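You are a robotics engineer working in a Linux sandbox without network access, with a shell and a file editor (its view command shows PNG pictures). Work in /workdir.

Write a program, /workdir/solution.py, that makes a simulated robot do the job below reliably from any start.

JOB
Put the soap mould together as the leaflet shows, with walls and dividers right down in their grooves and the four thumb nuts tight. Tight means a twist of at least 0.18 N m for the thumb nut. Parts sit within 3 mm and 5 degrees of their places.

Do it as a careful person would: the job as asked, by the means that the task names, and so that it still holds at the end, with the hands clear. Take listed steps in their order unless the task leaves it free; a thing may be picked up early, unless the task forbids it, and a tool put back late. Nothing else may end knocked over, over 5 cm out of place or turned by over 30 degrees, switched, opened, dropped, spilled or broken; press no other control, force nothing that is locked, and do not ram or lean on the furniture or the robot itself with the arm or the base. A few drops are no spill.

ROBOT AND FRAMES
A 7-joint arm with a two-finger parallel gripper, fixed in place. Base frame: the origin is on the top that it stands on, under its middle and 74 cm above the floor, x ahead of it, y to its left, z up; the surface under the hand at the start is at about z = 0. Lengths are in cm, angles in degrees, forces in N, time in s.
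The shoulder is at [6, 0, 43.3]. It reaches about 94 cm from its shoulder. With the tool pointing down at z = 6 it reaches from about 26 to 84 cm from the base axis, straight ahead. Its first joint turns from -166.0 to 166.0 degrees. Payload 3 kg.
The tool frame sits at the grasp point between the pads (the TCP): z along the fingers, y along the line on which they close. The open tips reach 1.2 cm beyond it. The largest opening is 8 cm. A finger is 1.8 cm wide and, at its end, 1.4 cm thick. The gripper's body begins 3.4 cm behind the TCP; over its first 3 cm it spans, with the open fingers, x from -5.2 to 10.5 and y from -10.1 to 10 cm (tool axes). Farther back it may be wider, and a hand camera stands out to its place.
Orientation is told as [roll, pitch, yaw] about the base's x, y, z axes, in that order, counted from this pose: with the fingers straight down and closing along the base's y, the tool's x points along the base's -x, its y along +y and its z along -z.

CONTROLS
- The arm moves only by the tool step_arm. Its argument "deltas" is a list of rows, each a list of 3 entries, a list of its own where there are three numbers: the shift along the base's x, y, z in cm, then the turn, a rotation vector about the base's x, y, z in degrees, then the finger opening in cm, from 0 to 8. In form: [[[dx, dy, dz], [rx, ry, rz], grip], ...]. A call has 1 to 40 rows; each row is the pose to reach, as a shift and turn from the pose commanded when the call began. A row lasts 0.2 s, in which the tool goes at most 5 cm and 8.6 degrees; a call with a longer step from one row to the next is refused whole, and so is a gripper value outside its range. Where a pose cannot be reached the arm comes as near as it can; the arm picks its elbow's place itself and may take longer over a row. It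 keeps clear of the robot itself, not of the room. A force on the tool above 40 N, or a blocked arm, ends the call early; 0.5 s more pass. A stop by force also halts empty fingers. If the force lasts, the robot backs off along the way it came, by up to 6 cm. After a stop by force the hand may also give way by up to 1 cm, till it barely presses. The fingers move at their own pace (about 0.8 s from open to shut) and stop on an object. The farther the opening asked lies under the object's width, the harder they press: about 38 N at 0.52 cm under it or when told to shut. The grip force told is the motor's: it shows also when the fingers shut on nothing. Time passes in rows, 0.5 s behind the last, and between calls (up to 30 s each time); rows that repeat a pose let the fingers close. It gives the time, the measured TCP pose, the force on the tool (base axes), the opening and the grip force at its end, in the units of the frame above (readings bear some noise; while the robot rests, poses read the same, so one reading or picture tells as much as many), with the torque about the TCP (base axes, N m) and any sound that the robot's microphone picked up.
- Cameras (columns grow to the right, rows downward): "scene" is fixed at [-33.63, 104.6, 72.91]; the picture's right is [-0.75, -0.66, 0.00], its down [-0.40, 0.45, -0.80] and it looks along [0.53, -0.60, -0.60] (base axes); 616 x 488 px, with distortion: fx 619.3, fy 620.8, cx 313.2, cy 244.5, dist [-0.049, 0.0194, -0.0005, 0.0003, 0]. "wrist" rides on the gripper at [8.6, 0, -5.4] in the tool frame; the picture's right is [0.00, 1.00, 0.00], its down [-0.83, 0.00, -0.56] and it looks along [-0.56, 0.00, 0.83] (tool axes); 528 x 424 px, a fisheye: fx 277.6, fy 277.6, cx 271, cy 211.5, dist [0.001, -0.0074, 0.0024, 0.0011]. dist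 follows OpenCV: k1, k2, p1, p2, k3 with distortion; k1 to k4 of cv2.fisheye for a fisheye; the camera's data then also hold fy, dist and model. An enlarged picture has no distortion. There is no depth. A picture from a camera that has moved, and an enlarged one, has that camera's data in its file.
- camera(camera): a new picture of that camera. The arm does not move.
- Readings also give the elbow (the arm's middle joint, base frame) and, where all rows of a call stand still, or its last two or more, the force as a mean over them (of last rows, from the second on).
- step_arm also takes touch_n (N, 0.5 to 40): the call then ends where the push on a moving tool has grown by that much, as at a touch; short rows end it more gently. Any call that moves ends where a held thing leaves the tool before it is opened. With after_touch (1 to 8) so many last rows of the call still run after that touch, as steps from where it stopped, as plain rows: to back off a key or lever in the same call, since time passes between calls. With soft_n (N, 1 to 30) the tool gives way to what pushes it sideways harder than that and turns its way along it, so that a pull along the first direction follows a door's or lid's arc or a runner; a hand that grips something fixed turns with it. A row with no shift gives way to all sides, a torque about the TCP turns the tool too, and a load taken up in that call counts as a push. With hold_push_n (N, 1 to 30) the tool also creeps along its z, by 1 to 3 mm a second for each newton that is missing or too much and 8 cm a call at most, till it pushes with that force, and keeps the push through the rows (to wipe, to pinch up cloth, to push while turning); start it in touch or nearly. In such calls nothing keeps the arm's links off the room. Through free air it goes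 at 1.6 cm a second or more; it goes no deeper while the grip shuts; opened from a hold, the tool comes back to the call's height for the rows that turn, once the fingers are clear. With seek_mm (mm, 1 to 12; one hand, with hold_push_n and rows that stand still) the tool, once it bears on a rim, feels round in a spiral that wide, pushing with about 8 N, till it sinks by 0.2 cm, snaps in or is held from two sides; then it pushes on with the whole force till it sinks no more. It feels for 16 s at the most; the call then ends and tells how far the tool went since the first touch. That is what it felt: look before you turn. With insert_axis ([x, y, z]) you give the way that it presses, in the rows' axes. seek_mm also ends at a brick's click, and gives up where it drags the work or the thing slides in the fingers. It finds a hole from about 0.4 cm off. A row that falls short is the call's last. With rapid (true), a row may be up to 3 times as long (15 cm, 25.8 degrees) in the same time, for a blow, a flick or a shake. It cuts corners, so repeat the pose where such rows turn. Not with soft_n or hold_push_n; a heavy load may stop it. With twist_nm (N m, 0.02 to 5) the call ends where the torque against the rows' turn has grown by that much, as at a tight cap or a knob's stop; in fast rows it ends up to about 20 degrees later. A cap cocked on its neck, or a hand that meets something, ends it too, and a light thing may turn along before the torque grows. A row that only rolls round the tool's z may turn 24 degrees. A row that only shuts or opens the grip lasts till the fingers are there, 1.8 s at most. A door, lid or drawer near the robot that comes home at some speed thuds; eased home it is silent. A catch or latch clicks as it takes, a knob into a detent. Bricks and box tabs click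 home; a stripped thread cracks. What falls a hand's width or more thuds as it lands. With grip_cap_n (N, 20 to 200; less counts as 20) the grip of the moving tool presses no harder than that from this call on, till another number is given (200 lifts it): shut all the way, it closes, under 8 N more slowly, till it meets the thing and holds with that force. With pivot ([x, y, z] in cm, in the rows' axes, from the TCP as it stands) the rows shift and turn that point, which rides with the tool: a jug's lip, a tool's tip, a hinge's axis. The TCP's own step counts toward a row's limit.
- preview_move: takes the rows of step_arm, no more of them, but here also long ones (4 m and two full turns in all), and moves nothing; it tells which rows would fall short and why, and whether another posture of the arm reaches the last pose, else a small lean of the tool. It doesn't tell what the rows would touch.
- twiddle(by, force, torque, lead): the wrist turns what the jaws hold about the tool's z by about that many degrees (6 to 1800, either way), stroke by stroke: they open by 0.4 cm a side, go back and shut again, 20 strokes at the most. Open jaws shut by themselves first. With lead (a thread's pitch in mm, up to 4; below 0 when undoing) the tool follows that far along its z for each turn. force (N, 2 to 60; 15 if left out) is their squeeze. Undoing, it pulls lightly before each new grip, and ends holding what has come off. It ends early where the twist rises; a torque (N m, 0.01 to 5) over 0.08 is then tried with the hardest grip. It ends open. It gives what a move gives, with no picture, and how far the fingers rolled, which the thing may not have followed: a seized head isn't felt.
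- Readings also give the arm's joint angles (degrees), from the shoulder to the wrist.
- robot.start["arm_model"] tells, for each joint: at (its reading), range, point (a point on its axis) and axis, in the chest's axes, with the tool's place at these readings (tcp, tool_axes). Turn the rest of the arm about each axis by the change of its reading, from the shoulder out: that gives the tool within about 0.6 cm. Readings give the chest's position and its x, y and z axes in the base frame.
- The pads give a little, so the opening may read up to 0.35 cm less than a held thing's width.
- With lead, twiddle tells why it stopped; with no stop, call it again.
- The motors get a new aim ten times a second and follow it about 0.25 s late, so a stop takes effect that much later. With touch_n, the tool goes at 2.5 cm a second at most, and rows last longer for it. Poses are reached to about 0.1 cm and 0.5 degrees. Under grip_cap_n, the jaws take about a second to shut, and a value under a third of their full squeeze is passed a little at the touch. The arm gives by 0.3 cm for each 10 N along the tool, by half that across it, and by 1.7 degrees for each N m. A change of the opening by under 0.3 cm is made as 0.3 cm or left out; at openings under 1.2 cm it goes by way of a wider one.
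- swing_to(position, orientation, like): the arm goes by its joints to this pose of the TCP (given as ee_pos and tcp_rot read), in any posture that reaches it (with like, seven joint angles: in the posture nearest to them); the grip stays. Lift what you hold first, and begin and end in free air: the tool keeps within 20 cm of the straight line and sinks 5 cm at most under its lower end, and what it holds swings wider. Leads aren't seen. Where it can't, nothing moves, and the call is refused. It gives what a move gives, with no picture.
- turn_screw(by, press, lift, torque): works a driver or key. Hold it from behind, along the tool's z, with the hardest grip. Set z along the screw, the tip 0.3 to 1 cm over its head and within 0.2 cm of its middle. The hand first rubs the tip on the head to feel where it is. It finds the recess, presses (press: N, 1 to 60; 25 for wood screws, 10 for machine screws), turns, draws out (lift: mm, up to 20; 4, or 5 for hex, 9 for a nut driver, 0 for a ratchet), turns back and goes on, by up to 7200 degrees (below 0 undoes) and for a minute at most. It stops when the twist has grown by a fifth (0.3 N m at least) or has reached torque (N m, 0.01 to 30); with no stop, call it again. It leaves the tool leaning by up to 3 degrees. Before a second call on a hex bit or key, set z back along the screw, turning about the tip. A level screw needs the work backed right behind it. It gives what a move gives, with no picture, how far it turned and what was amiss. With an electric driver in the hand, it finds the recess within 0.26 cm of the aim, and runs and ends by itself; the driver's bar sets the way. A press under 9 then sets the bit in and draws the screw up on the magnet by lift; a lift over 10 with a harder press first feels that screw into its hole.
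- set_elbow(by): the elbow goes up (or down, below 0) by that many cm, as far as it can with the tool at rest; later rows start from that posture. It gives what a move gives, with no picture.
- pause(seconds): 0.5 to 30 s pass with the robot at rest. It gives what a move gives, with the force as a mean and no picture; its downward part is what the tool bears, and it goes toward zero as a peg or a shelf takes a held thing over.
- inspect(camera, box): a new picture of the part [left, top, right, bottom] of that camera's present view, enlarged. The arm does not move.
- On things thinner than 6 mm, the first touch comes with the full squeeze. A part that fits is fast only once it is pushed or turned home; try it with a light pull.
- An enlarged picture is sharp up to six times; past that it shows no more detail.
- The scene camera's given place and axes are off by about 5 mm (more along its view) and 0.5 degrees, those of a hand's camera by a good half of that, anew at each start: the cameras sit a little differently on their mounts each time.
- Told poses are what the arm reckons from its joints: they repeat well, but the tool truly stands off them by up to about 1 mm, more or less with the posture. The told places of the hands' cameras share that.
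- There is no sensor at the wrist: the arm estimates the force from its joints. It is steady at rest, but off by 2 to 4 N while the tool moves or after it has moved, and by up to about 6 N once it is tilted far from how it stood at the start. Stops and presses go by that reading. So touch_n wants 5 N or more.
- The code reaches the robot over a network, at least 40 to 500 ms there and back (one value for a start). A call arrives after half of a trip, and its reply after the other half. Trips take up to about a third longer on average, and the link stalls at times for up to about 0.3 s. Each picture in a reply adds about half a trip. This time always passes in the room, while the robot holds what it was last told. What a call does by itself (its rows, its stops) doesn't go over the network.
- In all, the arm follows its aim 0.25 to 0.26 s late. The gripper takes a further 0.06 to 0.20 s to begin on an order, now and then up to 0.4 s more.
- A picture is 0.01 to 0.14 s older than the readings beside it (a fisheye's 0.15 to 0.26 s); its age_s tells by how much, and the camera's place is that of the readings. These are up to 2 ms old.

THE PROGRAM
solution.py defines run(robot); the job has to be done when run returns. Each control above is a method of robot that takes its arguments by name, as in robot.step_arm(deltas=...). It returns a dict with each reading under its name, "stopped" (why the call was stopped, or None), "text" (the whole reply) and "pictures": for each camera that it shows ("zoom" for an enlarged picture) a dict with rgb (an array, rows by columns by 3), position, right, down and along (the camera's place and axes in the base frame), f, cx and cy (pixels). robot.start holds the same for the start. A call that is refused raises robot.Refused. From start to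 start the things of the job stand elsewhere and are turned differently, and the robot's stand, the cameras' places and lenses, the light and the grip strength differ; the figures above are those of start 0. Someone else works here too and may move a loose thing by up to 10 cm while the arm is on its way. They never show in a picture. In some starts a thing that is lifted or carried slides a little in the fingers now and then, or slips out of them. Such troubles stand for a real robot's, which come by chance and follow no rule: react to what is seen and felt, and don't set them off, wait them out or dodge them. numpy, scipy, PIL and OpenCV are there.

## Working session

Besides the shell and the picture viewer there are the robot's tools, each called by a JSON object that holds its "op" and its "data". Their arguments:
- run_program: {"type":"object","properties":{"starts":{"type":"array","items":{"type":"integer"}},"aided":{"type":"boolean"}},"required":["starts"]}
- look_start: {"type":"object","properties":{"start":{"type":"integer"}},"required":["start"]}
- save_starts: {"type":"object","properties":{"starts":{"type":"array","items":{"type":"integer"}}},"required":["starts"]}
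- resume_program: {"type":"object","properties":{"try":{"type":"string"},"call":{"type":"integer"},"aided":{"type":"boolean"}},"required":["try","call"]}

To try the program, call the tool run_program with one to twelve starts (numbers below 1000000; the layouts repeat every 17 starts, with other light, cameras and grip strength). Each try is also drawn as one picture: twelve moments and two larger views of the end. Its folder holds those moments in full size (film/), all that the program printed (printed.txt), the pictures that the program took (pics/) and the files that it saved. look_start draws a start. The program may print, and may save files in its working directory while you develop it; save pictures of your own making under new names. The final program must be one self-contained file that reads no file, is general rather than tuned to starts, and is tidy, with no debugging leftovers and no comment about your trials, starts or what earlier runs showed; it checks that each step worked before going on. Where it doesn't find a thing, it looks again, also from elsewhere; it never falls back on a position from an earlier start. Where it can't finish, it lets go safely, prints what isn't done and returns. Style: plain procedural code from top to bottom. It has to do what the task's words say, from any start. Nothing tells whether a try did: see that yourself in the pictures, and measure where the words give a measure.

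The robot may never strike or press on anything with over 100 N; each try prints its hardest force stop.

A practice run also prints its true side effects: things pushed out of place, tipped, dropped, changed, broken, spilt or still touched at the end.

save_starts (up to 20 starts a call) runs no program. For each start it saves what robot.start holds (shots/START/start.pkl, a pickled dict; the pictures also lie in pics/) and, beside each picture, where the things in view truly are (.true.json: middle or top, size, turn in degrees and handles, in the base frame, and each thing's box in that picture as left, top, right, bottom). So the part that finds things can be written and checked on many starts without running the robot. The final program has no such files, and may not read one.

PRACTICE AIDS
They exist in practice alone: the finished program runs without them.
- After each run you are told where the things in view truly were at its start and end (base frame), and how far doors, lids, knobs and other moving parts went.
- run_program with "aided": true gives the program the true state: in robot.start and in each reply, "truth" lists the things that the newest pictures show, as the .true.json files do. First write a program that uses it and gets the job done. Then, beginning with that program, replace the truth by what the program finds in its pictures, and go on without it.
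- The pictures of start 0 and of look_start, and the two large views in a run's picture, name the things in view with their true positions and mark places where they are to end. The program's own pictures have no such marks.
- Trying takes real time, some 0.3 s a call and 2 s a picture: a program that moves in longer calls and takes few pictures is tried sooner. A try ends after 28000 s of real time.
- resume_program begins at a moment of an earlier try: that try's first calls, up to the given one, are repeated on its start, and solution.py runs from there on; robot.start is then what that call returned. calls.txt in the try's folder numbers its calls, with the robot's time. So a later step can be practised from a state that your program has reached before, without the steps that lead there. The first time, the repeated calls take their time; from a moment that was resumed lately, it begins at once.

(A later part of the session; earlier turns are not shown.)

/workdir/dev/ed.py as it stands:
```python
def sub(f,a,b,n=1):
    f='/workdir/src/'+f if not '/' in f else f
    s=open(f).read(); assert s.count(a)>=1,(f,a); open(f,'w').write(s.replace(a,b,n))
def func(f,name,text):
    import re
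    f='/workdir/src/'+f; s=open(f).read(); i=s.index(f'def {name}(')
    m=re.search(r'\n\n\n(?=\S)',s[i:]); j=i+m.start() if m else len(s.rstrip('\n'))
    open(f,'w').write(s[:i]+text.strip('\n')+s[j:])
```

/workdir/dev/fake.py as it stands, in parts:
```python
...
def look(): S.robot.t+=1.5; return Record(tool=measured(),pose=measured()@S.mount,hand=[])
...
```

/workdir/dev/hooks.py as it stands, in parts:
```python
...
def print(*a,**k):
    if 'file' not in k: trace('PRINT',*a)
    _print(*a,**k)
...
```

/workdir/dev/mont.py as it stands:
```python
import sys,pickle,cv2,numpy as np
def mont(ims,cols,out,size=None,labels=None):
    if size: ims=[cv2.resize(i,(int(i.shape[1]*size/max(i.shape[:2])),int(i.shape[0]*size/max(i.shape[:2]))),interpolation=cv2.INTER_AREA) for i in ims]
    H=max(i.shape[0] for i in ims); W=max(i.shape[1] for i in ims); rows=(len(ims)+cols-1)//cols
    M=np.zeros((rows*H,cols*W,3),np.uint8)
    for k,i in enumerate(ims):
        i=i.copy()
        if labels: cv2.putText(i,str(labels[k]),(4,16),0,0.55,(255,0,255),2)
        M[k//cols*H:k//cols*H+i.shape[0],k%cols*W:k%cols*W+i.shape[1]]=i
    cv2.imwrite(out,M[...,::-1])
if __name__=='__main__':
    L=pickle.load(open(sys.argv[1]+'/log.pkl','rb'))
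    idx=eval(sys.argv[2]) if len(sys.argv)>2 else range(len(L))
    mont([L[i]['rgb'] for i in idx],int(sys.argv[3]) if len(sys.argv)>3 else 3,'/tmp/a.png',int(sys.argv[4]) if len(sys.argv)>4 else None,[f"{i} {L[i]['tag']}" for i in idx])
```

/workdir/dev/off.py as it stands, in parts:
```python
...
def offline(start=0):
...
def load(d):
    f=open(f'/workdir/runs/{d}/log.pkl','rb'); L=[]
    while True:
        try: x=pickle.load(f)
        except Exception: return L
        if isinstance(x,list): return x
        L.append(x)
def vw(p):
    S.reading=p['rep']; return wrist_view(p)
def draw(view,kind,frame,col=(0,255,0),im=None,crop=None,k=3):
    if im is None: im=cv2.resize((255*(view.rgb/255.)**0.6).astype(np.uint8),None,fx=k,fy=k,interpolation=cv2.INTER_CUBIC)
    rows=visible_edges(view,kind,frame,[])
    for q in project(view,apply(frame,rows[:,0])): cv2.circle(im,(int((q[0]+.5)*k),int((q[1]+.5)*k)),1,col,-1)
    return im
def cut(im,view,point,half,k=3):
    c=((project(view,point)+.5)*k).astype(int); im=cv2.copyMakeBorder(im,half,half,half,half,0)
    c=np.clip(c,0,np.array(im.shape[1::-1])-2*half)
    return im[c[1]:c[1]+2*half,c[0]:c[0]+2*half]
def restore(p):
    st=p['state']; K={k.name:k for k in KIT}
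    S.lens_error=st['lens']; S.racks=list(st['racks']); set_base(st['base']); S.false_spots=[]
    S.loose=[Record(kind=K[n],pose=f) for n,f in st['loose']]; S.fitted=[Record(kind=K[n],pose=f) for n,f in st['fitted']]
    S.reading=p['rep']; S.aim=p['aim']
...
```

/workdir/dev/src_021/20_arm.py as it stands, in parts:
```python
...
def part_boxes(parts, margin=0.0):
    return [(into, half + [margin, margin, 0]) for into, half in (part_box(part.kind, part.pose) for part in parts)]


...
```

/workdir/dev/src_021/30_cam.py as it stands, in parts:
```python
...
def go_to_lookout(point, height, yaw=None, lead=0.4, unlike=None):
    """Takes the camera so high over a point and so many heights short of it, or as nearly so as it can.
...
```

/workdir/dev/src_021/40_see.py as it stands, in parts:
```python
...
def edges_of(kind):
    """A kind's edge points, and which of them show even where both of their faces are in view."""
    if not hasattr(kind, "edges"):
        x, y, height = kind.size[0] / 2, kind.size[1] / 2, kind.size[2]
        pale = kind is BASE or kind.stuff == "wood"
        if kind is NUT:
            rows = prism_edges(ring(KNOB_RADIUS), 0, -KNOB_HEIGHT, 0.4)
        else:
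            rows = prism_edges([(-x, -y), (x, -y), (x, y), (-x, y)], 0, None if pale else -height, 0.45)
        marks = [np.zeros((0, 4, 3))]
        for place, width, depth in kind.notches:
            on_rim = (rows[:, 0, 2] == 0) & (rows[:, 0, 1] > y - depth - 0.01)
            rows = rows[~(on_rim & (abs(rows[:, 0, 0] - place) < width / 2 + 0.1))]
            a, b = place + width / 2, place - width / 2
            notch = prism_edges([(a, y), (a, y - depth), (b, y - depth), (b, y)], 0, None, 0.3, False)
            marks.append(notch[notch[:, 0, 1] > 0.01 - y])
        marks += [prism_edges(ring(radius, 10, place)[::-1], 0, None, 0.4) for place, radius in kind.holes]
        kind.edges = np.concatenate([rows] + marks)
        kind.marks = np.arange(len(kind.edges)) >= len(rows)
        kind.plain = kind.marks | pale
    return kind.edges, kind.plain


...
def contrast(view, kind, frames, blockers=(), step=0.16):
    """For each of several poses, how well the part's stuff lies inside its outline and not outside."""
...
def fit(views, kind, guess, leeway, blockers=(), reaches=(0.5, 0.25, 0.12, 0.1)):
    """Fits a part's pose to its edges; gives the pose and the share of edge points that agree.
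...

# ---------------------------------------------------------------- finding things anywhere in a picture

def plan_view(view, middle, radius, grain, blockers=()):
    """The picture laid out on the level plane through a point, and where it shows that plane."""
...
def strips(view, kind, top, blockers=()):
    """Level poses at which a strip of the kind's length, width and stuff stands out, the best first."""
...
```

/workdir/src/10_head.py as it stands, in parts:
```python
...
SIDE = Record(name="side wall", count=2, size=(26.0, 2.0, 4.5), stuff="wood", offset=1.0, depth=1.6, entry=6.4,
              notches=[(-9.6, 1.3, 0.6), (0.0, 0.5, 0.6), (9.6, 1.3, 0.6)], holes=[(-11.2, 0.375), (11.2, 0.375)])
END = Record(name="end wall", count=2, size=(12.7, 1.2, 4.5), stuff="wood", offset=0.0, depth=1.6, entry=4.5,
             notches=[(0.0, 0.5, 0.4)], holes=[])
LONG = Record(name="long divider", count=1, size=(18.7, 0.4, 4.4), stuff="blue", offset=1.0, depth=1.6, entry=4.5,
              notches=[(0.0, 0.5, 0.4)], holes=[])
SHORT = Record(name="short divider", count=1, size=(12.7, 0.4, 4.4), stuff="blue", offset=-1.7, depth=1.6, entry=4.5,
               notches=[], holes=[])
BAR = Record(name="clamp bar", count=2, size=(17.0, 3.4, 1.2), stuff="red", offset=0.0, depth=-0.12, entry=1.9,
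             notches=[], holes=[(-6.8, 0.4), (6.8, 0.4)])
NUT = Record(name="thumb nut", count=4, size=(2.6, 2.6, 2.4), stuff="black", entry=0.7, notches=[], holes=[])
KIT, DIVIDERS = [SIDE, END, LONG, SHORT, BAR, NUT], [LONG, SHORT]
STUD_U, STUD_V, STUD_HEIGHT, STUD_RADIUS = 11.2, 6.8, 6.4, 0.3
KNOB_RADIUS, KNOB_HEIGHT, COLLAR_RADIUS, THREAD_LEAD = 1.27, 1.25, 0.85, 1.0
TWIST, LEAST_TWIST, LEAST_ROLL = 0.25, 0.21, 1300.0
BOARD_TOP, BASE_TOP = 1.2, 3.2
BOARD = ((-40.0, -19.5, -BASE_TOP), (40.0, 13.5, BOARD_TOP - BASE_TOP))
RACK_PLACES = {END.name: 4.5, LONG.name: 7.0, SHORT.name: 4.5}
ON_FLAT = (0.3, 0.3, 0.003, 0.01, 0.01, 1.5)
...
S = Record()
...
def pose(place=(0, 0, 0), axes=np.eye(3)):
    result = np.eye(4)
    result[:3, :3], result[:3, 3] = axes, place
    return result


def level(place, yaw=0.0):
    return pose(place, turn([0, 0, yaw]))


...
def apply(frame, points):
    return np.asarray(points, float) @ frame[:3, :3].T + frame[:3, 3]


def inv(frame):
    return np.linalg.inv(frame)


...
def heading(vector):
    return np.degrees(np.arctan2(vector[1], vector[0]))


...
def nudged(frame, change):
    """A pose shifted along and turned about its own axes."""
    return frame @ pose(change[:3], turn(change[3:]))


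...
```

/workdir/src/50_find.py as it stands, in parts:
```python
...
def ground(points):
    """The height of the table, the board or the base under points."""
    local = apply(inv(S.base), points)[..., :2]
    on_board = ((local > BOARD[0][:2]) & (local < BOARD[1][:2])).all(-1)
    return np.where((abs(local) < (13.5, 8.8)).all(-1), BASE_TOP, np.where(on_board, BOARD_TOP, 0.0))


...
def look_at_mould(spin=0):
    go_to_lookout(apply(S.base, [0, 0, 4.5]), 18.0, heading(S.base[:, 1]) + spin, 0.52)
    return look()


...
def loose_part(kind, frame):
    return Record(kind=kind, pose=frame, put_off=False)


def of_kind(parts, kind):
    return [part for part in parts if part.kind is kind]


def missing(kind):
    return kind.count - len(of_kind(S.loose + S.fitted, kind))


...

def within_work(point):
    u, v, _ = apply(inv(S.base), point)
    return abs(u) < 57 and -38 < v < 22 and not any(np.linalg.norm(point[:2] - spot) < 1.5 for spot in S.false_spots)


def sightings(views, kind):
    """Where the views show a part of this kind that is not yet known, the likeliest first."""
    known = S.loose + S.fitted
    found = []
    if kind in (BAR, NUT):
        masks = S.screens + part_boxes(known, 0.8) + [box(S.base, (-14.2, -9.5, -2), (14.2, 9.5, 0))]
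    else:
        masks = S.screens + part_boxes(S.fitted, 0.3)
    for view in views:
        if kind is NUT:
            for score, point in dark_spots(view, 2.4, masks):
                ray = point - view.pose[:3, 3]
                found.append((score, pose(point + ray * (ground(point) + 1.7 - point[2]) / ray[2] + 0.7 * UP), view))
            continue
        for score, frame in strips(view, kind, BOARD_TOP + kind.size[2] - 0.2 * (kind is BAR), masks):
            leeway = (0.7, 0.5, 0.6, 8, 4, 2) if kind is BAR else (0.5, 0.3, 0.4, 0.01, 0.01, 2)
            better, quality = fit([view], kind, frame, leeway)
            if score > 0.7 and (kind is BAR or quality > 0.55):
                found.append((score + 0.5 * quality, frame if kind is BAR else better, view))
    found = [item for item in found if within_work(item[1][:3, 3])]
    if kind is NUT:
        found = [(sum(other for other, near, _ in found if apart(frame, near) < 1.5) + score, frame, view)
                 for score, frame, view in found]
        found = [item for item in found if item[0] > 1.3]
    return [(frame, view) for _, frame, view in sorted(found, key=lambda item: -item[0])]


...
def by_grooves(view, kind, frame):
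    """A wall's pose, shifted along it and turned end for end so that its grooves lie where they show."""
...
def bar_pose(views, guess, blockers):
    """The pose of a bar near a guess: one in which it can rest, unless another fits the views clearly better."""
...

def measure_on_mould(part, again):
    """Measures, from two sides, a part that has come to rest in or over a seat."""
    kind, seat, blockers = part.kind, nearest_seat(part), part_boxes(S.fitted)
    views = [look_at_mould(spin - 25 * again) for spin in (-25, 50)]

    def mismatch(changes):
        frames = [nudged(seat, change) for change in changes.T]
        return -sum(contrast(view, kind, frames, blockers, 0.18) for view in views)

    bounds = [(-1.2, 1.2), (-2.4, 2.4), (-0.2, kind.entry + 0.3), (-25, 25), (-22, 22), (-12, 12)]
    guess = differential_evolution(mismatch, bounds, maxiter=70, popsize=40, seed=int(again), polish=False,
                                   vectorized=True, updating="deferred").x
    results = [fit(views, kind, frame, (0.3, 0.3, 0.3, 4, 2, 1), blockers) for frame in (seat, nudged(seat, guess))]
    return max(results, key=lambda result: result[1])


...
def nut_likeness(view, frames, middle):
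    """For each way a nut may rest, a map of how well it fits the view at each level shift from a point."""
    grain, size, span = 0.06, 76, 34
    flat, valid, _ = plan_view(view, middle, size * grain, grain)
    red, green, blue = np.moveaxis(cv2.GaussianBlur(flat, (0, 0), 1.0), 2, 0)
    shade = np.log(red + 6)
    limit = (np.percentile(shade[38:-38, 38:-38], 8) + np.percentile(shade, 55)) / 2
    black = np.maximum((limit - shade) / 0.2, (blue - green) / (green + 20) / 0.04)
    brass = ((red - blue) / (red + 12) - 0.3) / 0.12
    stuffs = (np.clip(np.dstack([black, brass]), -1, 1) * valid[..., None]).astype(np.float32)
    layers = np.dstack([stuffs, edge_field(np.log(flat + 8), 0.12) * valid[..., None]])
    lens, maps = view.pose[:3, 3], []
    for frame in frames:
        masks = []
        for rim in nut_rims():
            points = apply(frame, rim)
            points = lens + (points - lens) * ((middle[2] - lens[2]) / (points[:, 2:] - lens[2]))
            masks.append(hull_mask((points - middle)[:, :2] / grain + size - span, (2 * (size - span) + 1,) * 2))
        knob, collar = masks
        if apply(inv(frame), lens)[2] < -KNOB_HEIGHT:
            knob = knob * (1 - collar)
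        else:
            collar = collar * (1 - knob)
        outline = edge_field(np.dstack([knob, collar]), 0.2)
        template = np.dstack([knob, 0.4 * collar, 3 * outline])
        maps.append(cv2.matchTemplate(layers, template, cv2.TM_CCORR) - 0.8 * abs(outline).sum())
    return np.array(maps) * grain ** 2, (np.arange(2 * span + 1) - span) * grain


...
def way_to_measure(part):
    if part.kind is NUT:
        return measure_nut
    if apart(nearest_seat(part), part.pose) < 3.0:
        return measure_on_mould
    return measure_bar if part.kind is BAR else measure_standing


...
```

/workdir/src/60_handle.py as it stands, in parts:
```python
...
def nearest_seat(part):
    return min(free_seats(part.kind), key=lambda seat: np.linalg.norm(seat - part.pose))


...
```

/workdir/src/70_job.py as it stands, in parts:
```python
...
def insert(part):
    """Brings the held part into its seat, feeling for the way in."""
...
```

```bash
cd /workdir; for s in 65 69; do echo == $s; grep -n -B6 -A14 "did not get" runs/024_start$s/trace.txt | cut -c1-170; done; echo == 66; grep -n -B6 -A5 "free way" runs/024_start66/trace.txt | cut -c1-200;  echo == 58; grep -n -B7 -A5 "PRINT Try" runs/024_start58/trace.txt | cut -c1-170
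```

```text
== 65
123-654 #89 nut touch 0.56
124-662 #89 nut start 0.47 0.00
125-672 #93 located thumb nut [13.77 29.98  2.4 ][0.3 0.1 0. ] 1.30 measure_nut
126-672 #93 plan ('[-0.    0.    0.17][179.9   0.3  90.1]', True)
127-679 #95 stud [-0.09  0.09 -0.  ] 0.75
128-688 #96 confirm [-0.01  0.02 -0.  ][ 0. -0.  0.] 0.21
129:695 #96 PRINT Trying again: the fingers did not get the thumb nut.
130-707 #100 located thumb nut [13.95 39.23  2.41][ 0.1 -0.5 -0. ] 0.90 measure_nut
131-707 #100 plan ('[-0.3  -0.   -0.62][-179.9   -0.5 -179.9]', True)
132-713 #102 stud [-0.11  0.13 -0.  ] 0.74
133-722 #103 confirm [ 0.11  0.08 -0.01][ 0.  0. -0.] 0.74
134-747 #104 nut touch 0.60
135-754 #104 nut start 0.53 0.00
136-778 #108 located thumb nut [17.11 23.25  3.61][0.2 0.2 0. ] 1.43 measure_nut
137-778 #108 plan ('[ 0.    0.   -0.62][-179.7  -24.  -135. ]', False)
138-786 #109 confirm [-0.05 -0.09 -0.01][-0. -0.  0.] 0.74
139-807 #110 laid [17.9  45.05  3.59][  0.1  -0.1 135.3]
140-820 #114 located thumb nut [17.88 45.14  3.61][ 0.3 -0.1 -0. ] 1.33 measure_nut
141-820 #114 plan ('[ 0.    0.   -0.62][179.8  -0.2 -44.9]', True)
142-826 #116 stud [-0.14  0.16 -0.  ] 0.95
143-832 #117 confirm [-0.02 -0.12 -0.  ][-0. -0. -0.] 0.62
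== 69
126-581 #91 confirm [-0.05 -0.09 -0.01][-0.  0.  0.] 0.71
127-604 #92 nut touch 0.63
128-611 #92 nut start 0.55 0.00
129-628 #96 located thumb nut [ 9.84 22.33  2.41][-0.5  0.4 -0. ] 1.05 measure_nut
130-628 #96 plan ('[ 0.    0.   -0.62][-179.5  -39.5  -90.3]', False)
131-637 #97 confirm [-0.05  0.02 -0.  ][ 0.  0. -0.] 0.18
132:643 #97 PRINT Trying again: the fingers did not get the thumb nut.
133-658 #101 located thumb nut [ 7.83 20.3   2.4 ][ 0.1 -0.2 -0. ] 0.84 measure_nut
134-658 #101 plan None
135-658 #101 PRINT Trying again: the thumb nut cannot be reached.
136-675 #105 located thumb nut [ 5.79 18.21  2.4 ][-0.1  0.  -0. ] 0.51 measure_nut
137-691 #109 located thumb nut [ 4.86 16.21  2.4 ][0. 0. 0.] 0.53 measure_nut
138-709 #114 located thumb nut [ 4.87 24.75  2.41][-0.  -0.2  0. ] 1.38 measure_nut
139-709 #114 plan ('[-0.    0.   -0.62][179.7 -32.  -89.8]', False)
140-716 #115 confirm [ 0.05 -0.01  0.01][ 0. -0.  0.] 0.85
141-735 #116 laid [17.89 45.95  3.63][ -0.2  -0.  -90.1]
142-746 #120 located thumb nut [17.88 45.98  3.6 ][ 0.2 -0.4 -0. ] 1.32 measure_nut
143-746 #120 plan ('[-0.   -0.   -0.62][179.6  -0.1 -75. ]', True)
144-753 #122 stud [ 0.01 -0.03  0.  ] 0.88
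145-758 #123 confirm [-0.06 -0.04 -0.02][-0. -0.  0.] 0.71
146-778 #124 nut touch 0.61
== 66
104-472 #65 gripped [-0.05 -0.13 -0.02][-0.  0.  0.] 0.94 3.36
105-479 #66 held [ 0.   -0.01 -0.08][-0.   0.2  0. ] 0.94 False
106-479 #66 refused [32.73 -4.68 15.5 ][-179.8    3.8 -143. ] [34.57 29.88 15.5 ][ 180.     0.2 -179.9] [ 46.  15.  -0. 153.  -0.  13.  47.] [-59.1, 22.2, 62.2, 159.9, 107.8, -18.5, -145.6]
107-479 #66 refused [32.73 -4.68 15.5 ][-179.8    3.8 -143. ] [33.65 12.6  17.5 ][ 172.2    8.9 -162.4] [ 32.   3.   6. 166.  89.   4. -68.] [-59.1, 22.2, 62.2, 159.9, 107.8, -18.5, -145.6]
108-479 #66 refused [32.73 -4.68 15.5 ][-179.8    3.8 -143. ] [38.14  4.68 18.5 ][-179.     5.4 -151.9] [ 11.  -1.  -0. 172.  11.   3. -28.] [-59.1, 22.2, 62.2, 159.9, 107.8, -18.5, -145.6]
109-479 #66 refused [32.73 -4.68 15.5 ][-179.8    3.8 -143. ] [40.44  0.   19.  ][-175.1    7.2 -146.4] [ -0.   1.  -0. 171.  -2.   0. -32.] [-59.1, 22.2, 62.2, 159.9, 107.8, -18.5, -145.6]
110:479 #66 PRINT Trying again: the arm finds no free way.
111-479 #66 refused [32.73 -4.68 15.5 ][-179.8    3.8 -143. ] [ 5.85 37.84 15.5 ][-180.     0.2  -44.9] [ 90.  12.   0. 159.   0.  10. -45.] [-59.1, 22.2, 62.2, 159.9, 107.8, -18.5, -145.6]
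112-498 #66 laid [ 6.01 37.97  1.29][  0.1  -0.2 135. ]
113-509 #68 located clamp bar [ 5.97 37.82  1.12][  1.3   0.1 134.9] 0.94 measure_bar
114-509 #68 seated? [28.51 -8.13 -7.78][  1.3   0.1 -45.3]
115-509 #68 plan ('[ 0.   -0.    0.28][180.   0. 180.]', True)
== 58
46-208 #33 held [-0.61 -0.01  0.18][-0.  -3.9  0. ] 0.73 True
47-208 #33 push [3.55 4.41]
48-208 #33 tap 0 [3.55 4.41]
49-213 #34 held [0.15 0.   0.07][-0.  -1.3  0. ] 0.70 False
50-220 #35 held [ 0.3   0.01 -0.2 ][ 0.  -6.8 -0. ] 0.92 True
51-220 #35 push [2.85 4.35]
52-220 #35 tap 1 [2.85 4.35]
53:224 #35 PRINT Trying again: the end wall cannot be brought to its place in this hold.
54-233 #35 laid [34.66 21.8   5.65][-0.2  0.1 -0.2]
55-240 #36 located end wall [34.66 21.76  5.69][-0.   0.  -0.1] 0.96 measure_standing
56-240 #36 seated? [-0.07 -9.41 -2.01][-0.   0.   0.1]
57-240 #36 plan ('[-0.   0.  -1.6][-180.    0. -180.]', True)
58-245 #37 confirm [ 0.02  0.02 -0.02][-0.   0.1  0. ] 0.78
--
74-309 #47 held [ 0.03 -0.01 -0.01][-0.  -0.2 -0. ] 0.88 False
75-316 #48 held [ 0.06 -0.   -0.01][-0.   0.4 -0. ] 0.79 False
76-316 #48 push [4.35 4.27]
77-319 #49 held [ 0.06 -0.   -0.01][-0.   0.6 -0. ] 0.86 False
78-319 #49 push [4.31 4.29]
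79-319 #49 tap 0 [4.31 4.29]
80-319 #49 STOP step_arm stopped in row 2: the held thing left the tool; the commanded pose is now the measured one [34.7, 50.32, 11.07]
81:323 #49 PRINT Trying again: the end wall has slipped out of the fingers.
82-329 #50 seat quality 0.99
83-329 #50 seated? [-0.03 -0.12 -0.18][-0.  -0.3  0.1]
84-334 #51 located long divider [34.75 71.4   5.59][ 0. -0. -0.] 0.97 measure_standing
85-334 #51 seated? [-30.64   0.29  -2.01][ 0.  -0.  89.5]
86-334 #51 plan ('[-1.  -0.  -1.6][180.   0. 180.]', True)
--
107-419 #63 tap 0 [-0.03 -0.04]
108-424 #64 seat quality 1.00
109-424 #64 seated? [0.03 0.05 0.17][ 0.  -0.1  0.1]
110-433 #66 located clamp bar [37.98 -0.24  2.08][19.9 -2.2  7.3] 0.82 measure_bar
111-433 #66 seated? [  3.45 -29.84  -6.82][19.9 -2.2  7.4]
112-433 #66 plan ('[ 0.   -0.    0.54][180. -12. 180.]', True)
113-444 #67 confirm [ 0.02 -0.12 -0.  ][ 0.   0.  -0.2] 0.11
114:444 #67 PRINT Trying again: the clamp bar is not where it was.
115-458 #69 located clamp bar [36.63 77.3   2.38][0.6 0.3 0.3] 0.66 measure_bar
116-458 #69 seated? [ 1.9  25.31 -6.52][0.6 0.3 0.5]
117-458 #69 plan ('[0.   0.   0.48][180. -38.  28.]', False)
118-470 #70 confirm [ 0.01  0.04 -0.02][ 0.  -0.1  0.4] 0.60
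119-476 #71 gripped [ 0.01 -0.   -0.  ][0. 0. 0.] 0.44 3.33
--
134-560 #81 located clamp bar [37.45 -2.72  1.2 ][-1.7 -0.2  8.8] 0.30 measure_bar
135-578 #84 located clamp bar [33.59 -3.33  1.19][-0.3 -0.   8.3] 0.82 measure_bar
136-578 #84 seated? [ -1.04 -32.94  -7.71][-0.3 -0.   8.4]
137-578 #84 plan ('[-0.    0.    0.12][-180.    0. -180.]', True)
138-590 #85 confirm [ 0.03  0.09 -0.02][0.  0.  0.1] 0.98
139-595 #86 gripped [ 0.03  0.04 -0.  ][0. 0. 0.] 0.95 3.33
140-595 #86 STOP step_arm stopped in row 3: the held thing left the tool; the commanded pose is now the measured one [33.54, -3.3, 2.78]
141:598 #86 PRINT Trying again: the clamp bar has slipped out of the fingers.
142-608 #88 located clamp bar [33.54 -3.24  1.17][-0.7 -0.3  8.5] 0.96 measure_bar
143-608 #88 seated? [ -1.08 -32.86  -7.73][-0.7 -0.3  8.6]
144-608 #88 plan ('[-0.  -0.   0.2][-180.    0. -180.]', True)
145-618 #89 confirm [ 0.09  0.02 -0.03][0.1 0.3 0.1] 0.96
146-624 #90 gripped [-0.    0.04 -0.01][ 0.  0. -0.] 0.87 3.33
```

```bash
cd /workdir; cat > dev/t1.py <<'E'
import sys; sys.path.insert(0,'/workdir/dev')
exec(open('/workdir/dev/off.py').read())
offline()
ims=[]
for d,idx in (('024_start65',(93,96,97,100)),('024_start69',(96,97,98,101,105,109,114))):
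    L=load(d)
    for i in idx:
        p=L[i]
        print(d,i,p['tag'],[np.array(t['centre']).round(1).tolist() for t in p['truth'] or [] if t['name']=='thumb nut'])
        if i in (96,97,101,105) : ims.append(cv2.resize((255*(p['rgb']/255.)**0.6).astype(np.uint8),(528,424)))
cv2.imwrite('/tmp/a.png',np.vstack([np.hstack(ims[:3]),np.hstack(ims[3:6])])[...,::-1])
E
python dev/t1.py; grep -h "^[0-9]* #[0-9]* confirm" runs/02[014]*/trace.txt | awk '{print $NF}' | sort -n | head -40 | tr '\n' ' '
```

```text
024_start65 93 measure_nut [[41.3, 24.9, 10.6], [14.0, 39.3, 1.2], [13.9, 29.9, 1.2], [17.1, 23.2, 2.4]]
024_start65 96 confirm_place [[41.3, 24.9, 10.6], [14.0, 39.3, 1.2], [6.5, 35.9, 1.2], [17.1, 23.2, 2.4]]
024_start65 97 measure_nut [[41.3, 24.9, 10.6], [14.0, 39.3, 1.2], [6.5, 35.9, 1.2], [17.1, 23.2, 2.4]]
024_start65 100 measure_nut [[41.3, 24.9, 10.6], [14.0, 39.3, 1.2], [6.5, 35.9, 1.2], [17.1, 23.2, 2.4]]
024_start69 96 measure_nut [[27.6, 19.8, 10.6], [41.2, 19.8, 10.6], [27.6, 42.2, 10.7], [9.9, 22.3, 1.2]]
024_start69 97 confirm_place [[27.6, 19.8, 10.6], [41.2, 19.8, 10.6], [27.6, 42.2, 10.7], [5.0, 24.7, 1.2]]
024_start69 98 measure_nut [[27.6, 19.8, 10.6], [41.2, 19.8, 10.6], [27.6, 42.2, 10.7], [4.9, 24.8, 1.2]]
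024_start69 101 measure_nut [[27.6, 19.8, 10.6], [41.2, 19.8, 10.6], [27.6, 42.2, 10.7], [4.9, 24.8, 1.2]]
024_start69 105 measure_nut [[27.6, 19.8, 10.6], [41.2, 19.8, 10.6], [27.6, 42.2, 10.7], [4.9, 24.8, 1.2]]
024_start69 109 measure_nut [[27.6, 19.8, 10.6], [41.2, 19.8, 10.6], [27.6, 42.2, 10.7], [4.9, 24.8, 1.2]]
024_start69 114 measure_nut [[27.6, 19.8, 10.6], [41.2, 19.8, 10.6], [27.6, 42.2, 10.7], [4.9, 24.8, 1.2]]
0.01 0.05 0.11 0.15 0.18 0.19 0.21 0.35 0.35 0.38 0.40 0.41 0.43 0.44 0.44 0.44 0.47 0.47 0.47 0.47 0.47 0.50 0.50 0.50 0.50 0.53 0.53 0.53 0.53 0.56 0.56 0.56 0.56 0.56 0.56 0.56 0.56 0.59 0.59 0.59 
```

View /tmp/a.png

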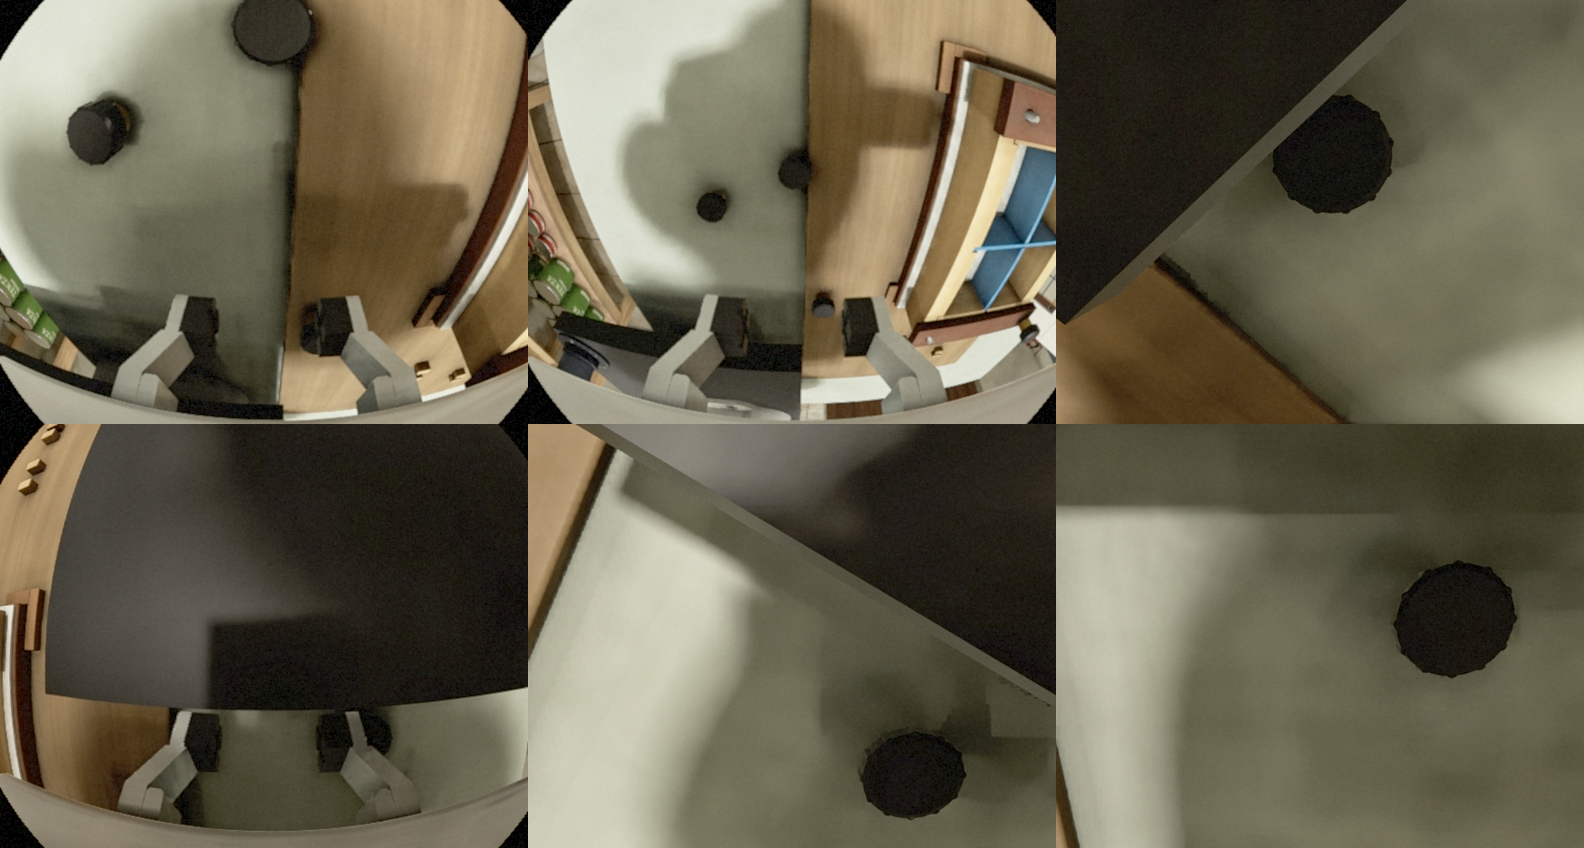

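```bash
cd /workdir; cat dev/hook_drop.py; cat > dev/t1.py <<'E'
import sys; sys.path.insert(0,'/workdir/dev')
exec(open('/workdir/dev/off.py').read())
offline()
ims=[]
for d,idx,n in (('024_start63',(54,55,56),'short divider'),('024_start67',(48,49,51),'long divider')):
    L=load(d)
    for i in idx:
        p=L[i]
        print(d,i,p['tag'],[{k:v for k,v in t.items() if k!='box'} for t in p['truth'] or [] if t['name']==n])
        ims.append(cv2.resize((255*(p['rgb']/255.)**0.6).astype(np.uint8),(528,424)))
cv2.imwrite('/tmp/a.png',np.vstack([np.hstack(ims[:3]),np.hstack(ims[3:6])])[...,::-1])
E
python dev/t1.py; grep -n "left the" runs/024_start6[37]/calls.txt | cut -c1-200; sed -n 1,3p runs/024_start63/calls.txt | cut -c1-200
```

```text
import os
RNG=np.random.default_rng(int.from_bytes(os.urandom(4),'little'))
DK=[SIDE,SIDE,SIDE,SIDE,SIDE,SIDE,END,BAR,BAR,BAR,BAR][RNG.integers(11)]
SKIP=[int(RNG.integers(2)) if DK is SIDE else 0]
_insert=insert; _fit_all=fit_all
def insert(part):
    global CAP
    if part.kind is DK:
        SKIP[0]-=1
        if SKIP[0]==-1:
            seat=hover(part); off=RNG.uniform(.17,.4)*level_way(RNG.uniform(0,360)); spin=RNG.uniform(-.7,.7); h=RNG.uniform(.5,2.5)
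            move(over(part,seat@level(off,spin),part.kind.entry+h))
            S.held=None; set_fingers(part.kind.size[1]+.5); S.dropped=part; S.way_out=[]; CAP=S.reading['t']+170
            raise Trouble(f'test drop {DK.name} {off} {spin:.1f} {h:.1f}')
    _insert(part)
def fit_all(kind):
    _fit_all(kind)
    if kind is DK: raise Trouble('test over, OK')
024_start63 54 measure_standing [{'name': 'short divider', 'centre': [40.6, 7.7, 2.5], 'size': [12.7, 0.4, 4.4], 'yaw': 1.0, 'tilt': 90, 'foot_top_z': [1.2, 3.7]}]
024_start63 55 measure_standing [{'name': 'short divider', 'centre': [40.6, 7.7, 2.5], 'size': [12.7, 0.4, 4.4], 'yaw': 1.0, 'tilt': 90, 'foot_top_z': [1.2, 3.7]}]
024_start63 56 search [{'name': 'short divider', 'centre': [40.6, 7.7, 2.5], 'size': [12.7, 0.4, 4.4], 'yaw': 1.0, 'tilt': 90, 'foot_top_z': [1.2, 3.7]}]
024_start67 48 measure_standing [{'name': 'long divider', 'centre': [39.1, 58.8, 2.6], 'size': [18.7, 0.4, 4.4], 'yaw': 34.0, 'tilt': 82, 'foot_top_z': [1.2, 4.0]}]
024_start67 49 search [{'name': 'long divider', 'centre': [39.1, 58.8, 2.6], 'size': [18.7, 0.4, 4.4], 'yaw': 34.0, 'tilt': 82, 'foot_top_z': [1.2, 4.0]}]
024_start67 51 search [{'name': 'long divider', 'centre': [39.1, 58.8, 2.6], 'size': [18.7, 0.4, 4.4], 'yaw': 34.0, 'tilt': 82, 'foot_top_z': [1.2, 4.0]}]
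1 1.2 s step_arm
2 2.5 s pause
3 2.7 s camera
```

View /tmp/a.png

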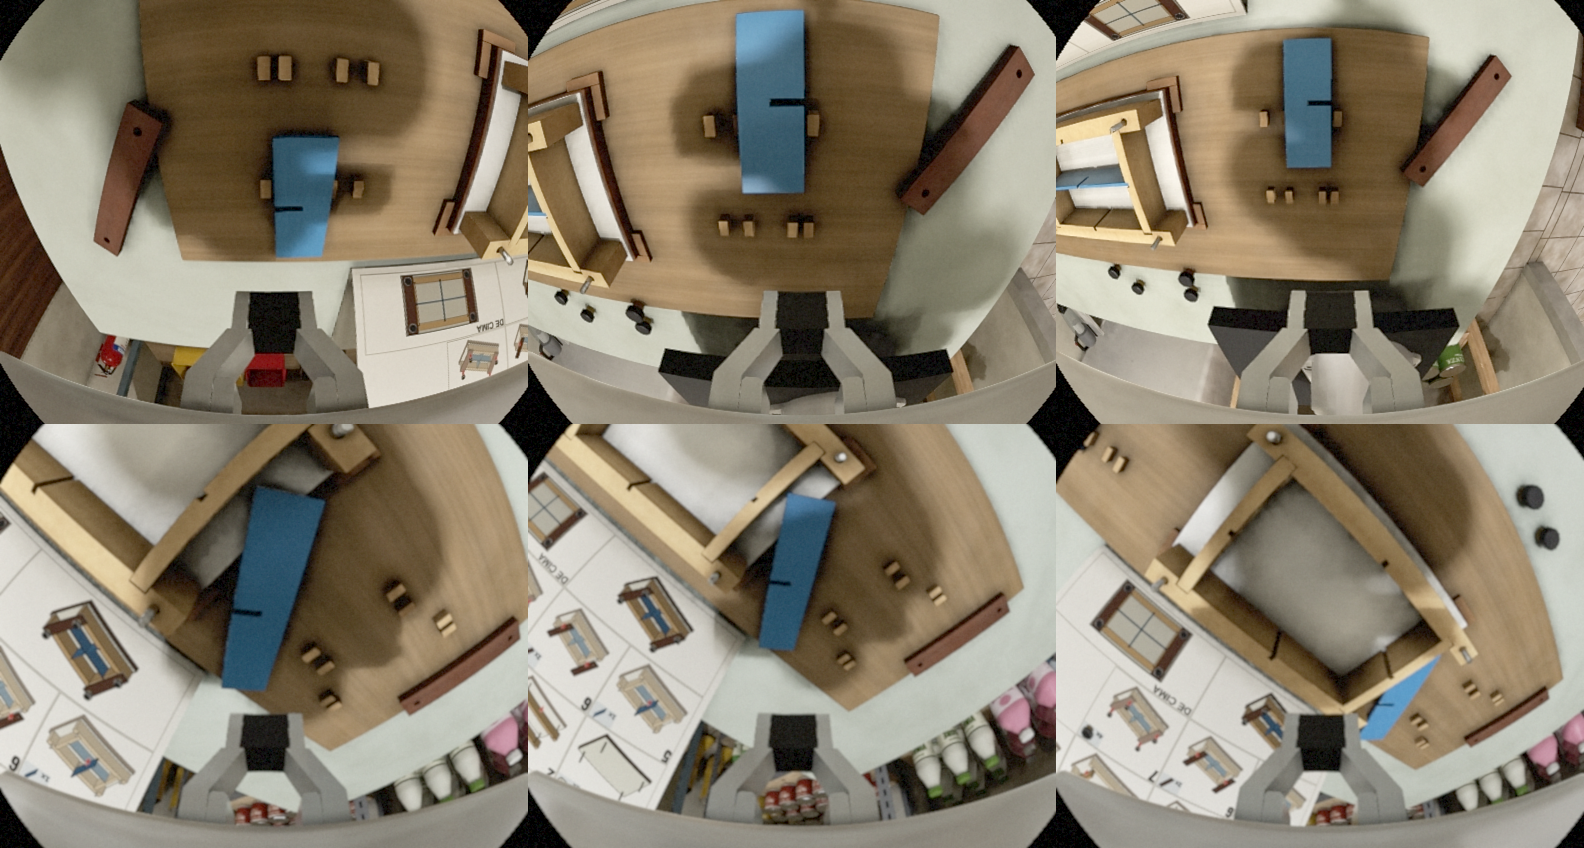

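```bash
cd /workdir; rm -rf dev/src_024; cp -r src dev/src_024; cat > dev/e1.py <<'E'
exec(open('/workdir/dev/ed.py').read())
sub('10_head.py','''KIT, DIVIDERS = [SIDE, END, LONG, SHORT, BAR, NUT], [LONG, SHORT]
''','''KIT, DIVIDERS = [SIDE, END, LONG, SHORT, BAR, NUT], [LONG, SHORT]

# A wall or divider that has fallen over counts as a flat part of its own, a divider's slot toward y.
FALLEN = {kind.name: Record(name=kind.name, count=kind.count, size=(kind.size[0], kind.size[2], kind.size[1]),
                            stuff=kind.stuff, offset=0.0, depth=-0.12, holes=[],
                            notches=[(0.0, 0.5, 2.2)] if kind in DIVIDERS else []) for kind in KIT[:4]}
''')
sub('40_see.py','''        kind.marks = np.arange(len(kind.edges)) >= len(rows)
        kind.plain = kind.marks | pale
''','''        kind.plain = (np.arange(len(kind.edges)) >= len(rows)) | pale
''')
sub('40_see.py','''# ---------------------------------------------------------------- finding things anywhere''','''def evolve(views, kind, guess, bounds, blockers, seed):
    """The pose of most contrast within wide bounds along and about a guess's axes, fitted to the edges."""
    def mismatch(changes):
        frames = [nudged(guess, change) for change in changes.T]
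        return -sum(contrast(view, kind, frames, blockers, 0.18) for view in views)

    change = differential_evolution(mismatch, bounds, maxiter=70, popsize=40, seed=int(seed), polish=False,
                                    vectorized=True, updating="deferred").x
    results = [fit(views, kind, frame, (0.3, 0.3, 0.3, 4, 2, 1), blockers) for frame in (guess, nudged(guess, change))]
    return max(results, key=lambda result: result[1])


# ---------------------------------------------------------------- finding things anywhere''')
func('50_find.py','of_kind','''def of_kind(parts, kind):
    return [part for part in parts if part.kind.name == kind.name]


def is_fallen(kind):
    return kind is FALLEN.get(kind.name)
''')
func('50_find.py','within_work','''def within_work(point, kind):
    u, v, _ = apply(inv(S.base), point)
    return abs(u) < 57 and -38 < v < 22 and not any(
        other is kind and np.linalg.norm(point[:2] - spot) < 1.5 for other, spot in S.false_spots)
''')
sub('50_find.py','''    else:
        masks = S.screens + part_boxes(S.fitted, 0.3)
''','''    else:
        masks = S.screens + part_boxes(known if is_fallen(kind) else S.fitted, 0.3)
''')
sub('50_find.py','''            continue
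        for score, frame in strips(view, kind, BOARD_TOP''','''            continue
        if is_fallen(kind):
            for floor in (BOARD_TOP + 0.8, BASE_TOP + SIDE.size[2]):
                found += [(score, frame, view) for score, frame in strips(view, kind, floor + kind.size[2], masks)
                          if score > 0.6 and ground(frame[:3, 3]) > floor - 5]
            continue
        for score, frame in strips(view, kind, BOARD_TOP''')
sub('50_find.py','within_work(item[1][:3, 3])]','within_work(item[1][:3, 3], kind)]')
func('50_find.py','measure_bar','''def from_two_sides(middle, again):
    views = []
    for _ in range(2):
        go_to_lookout(middle, 21.0, None, 0.45 - 0.25 * again, views[0] if views else None)
        views.append(look())
    return views


def measure_bar(part, again):
    """Measures a bar, which may lie tilted on the board's edge."""
    middle = np.array([*part.pose[:2, 3], 2.0])
    blockers = S.screens + part_boxes(S.loose + S.fitted)
    return bar_pose(from_two_sides(middle, again), level(middle, heading(part.pose[:, 0])), blockers)


def measure_fallen(part, again):
    """Measures a wall or divider that has fallen over, and may lie askew on other things."""
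    kind, views = part.kind, from_two_sides(part.pose[:3, 3], again)
    bounds = [(-3.5, 3.5), (-2.5, 2.5), (-2, 3), (-45, 45), (-25, 25), (-12, 12)]
    blockers = S.screens + part_boxes(S.loose + S.fitted)
    frame, _ = evolve(views, kind, level(part.pose[:3, 3], heading(part.pose[:, 0])), bounds, blockers, again)
    if kind.notches:
        frame = by_grooves(views[0], kind, frame)
    return fit(views, kind, frame, (0.3, 0.3, 0.3, 4, 2, 1), blockers)
''')
func('50_find.py','measure_on_mould','''def measure_on_mould(part, again):
    """Measures, from two sides, a part that has come to rest in or over a seat."""
    views = [look_at_mould(spin - 25 * again) for spin in (-25, 50)]
    bounds = [(-1.2, 1.2), (-2.4, 2.4), (-0.2, part.kind.entry + 0.3), (-25, 25), (-22, 22), (-12, 12)]
    return evolve(views, part.kind, nearest_seat(part), bounds, part_boxes(S.fitted), again)
''')
sub('50_find.py','flat, valid, _ = plan_view(view, middle, size * grain, grain)','flat, valid, _ = plan_view(view, middle, size * grain, grain, S.screens)')
sub('50_find.py','''        return measure_nut
''','''        return measure_nut
    if is_fallen(part.kind):
        return measure_fallen
''')
E
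python dev/e1.py; cat > dev/t2.py <<'E'
import sys; sys.path.insert(0,'/workdir/dev')
exec(open('/workdir/dev/off.py').read())
offline()
ims=[]
for d,idx,n,pair in (('024_start63',range(54,70),'short divider',(54,55)),('024_start67',range(48,62),'long divider',(49,51))):
    L=load(d); K=FALLEN[n]; g=None
    for i in idx:
        p=L[i]; restore(p); v=vw(p); t=time.time()
        r=sightings([v],K); print(d,i,p['tag'],[(f[:3,3].round(1),round(heading(f[:,0]))) for f,_ in r],round(time.time()-t,1))
        if r and g is None: g=r[0][0]
    views=[vw(L[i]) for i in pair]
    from_two_sides=lambda *a: views
    t=time.time(); f,q=measure_fallen(loose_part(K,g),0); print(apply(f,[0,0,-.2]),Rotation.from_matrix(f[:3,:3]).as_euler('xyz',degrees=True),q,time.time()-t)
    ims+=[cut(draw(v,K,f),v,f[:3,3],350) for v in views]
cv2.imwrite('/tmp/a.png',np.vstack([np.hstack(ims[:2]),np.hstack(ims[2:])])[...,::-1])
E
python dev/t2.py
```

```text
024_start63 54 measure_standing [(array([39.9,  6.9,  2.4]), 0)] 0.7
024_start63 55 measure_standing [(array([40.1,  6.9,  2.4]), 0)] 0.7
024_start63 56 search [(array([40.1,  6.9,  2.4]), 0)] 0.7
024_start63 57 search [(array([40.3,  7. ,  2.4]), 0)] 0.6
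024_start63 58 search [(array([40.3,  7.7,  2.4]), 176), (array([36.5, 32.9,  8.1]), 88), (array([32.3, 41.8,  2.4]), 96)] 0.6
024_start63 59 search [(array([40.1,  7.7,  2.4]), 0)] 0.5
024_start63 60 search [(array([40.1,  7. ,  2.4]), 8)] 0.5
024_start63 61 search [(array([39.4,  6.7,  2.4]), 8)] 0.5
024_start63 62 search [] 0.5
024_start63 63 search [(array([32.8, 37.4,  8.1]), 96), (array([37.3, 33.2,  2.4]), 88)] 0.5
024_start63 64 search [] 0.5
024_start63 65 search [] 0.5
024_start63 66 search [(array([32.2, 38.3,  8.1]), 92), (array([37.8, 31.3,  2.4]), 92)] 0.5
024_start63 67 search [] 0.4
024_start63 68 search [] 0.5
024_start63 69 look_at_mould [(array([42.4,  8.1,  2.4]), 4)] 0.5
[40.61  7.71  2.48] [   0.46   -9.6  -178.65] 0.9545454545454546 0.9821593761444092
024_start67 48 measure_standing [(array([37.9, 59. ,  2.4]), 32)] 0.8
024_start67 49 search [(array([38.5, 59.3,  2.4]), 32)] 0.6
024_start67 50 search [(array([38.6, 58.9,  2.4]), 32)] 0.7
024_start67 51 search [] 0.7
024_start67 52 search [] 0.7
024_start67 53 search [] 0.8
024_start67 54 search [] 0.8
024_start67 55 search [(array([38.7, 58.8,  2.4]), 36)] 0.7
024_start67 56 search [] 0.8
024_start67 57 search [] 0.8
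024_start67 58 search [] 0.8
024_start67 59 search [(array([42.7,  8.2,  2.4]), 176)] 0.7
024_start67 60 search [] 0.5
024_start67 61 search [] 0.5
[39.06 58.97  2.59] [   7.4    -5.67 -145.81] 0.9184549356223176 0.9486806392669678
```

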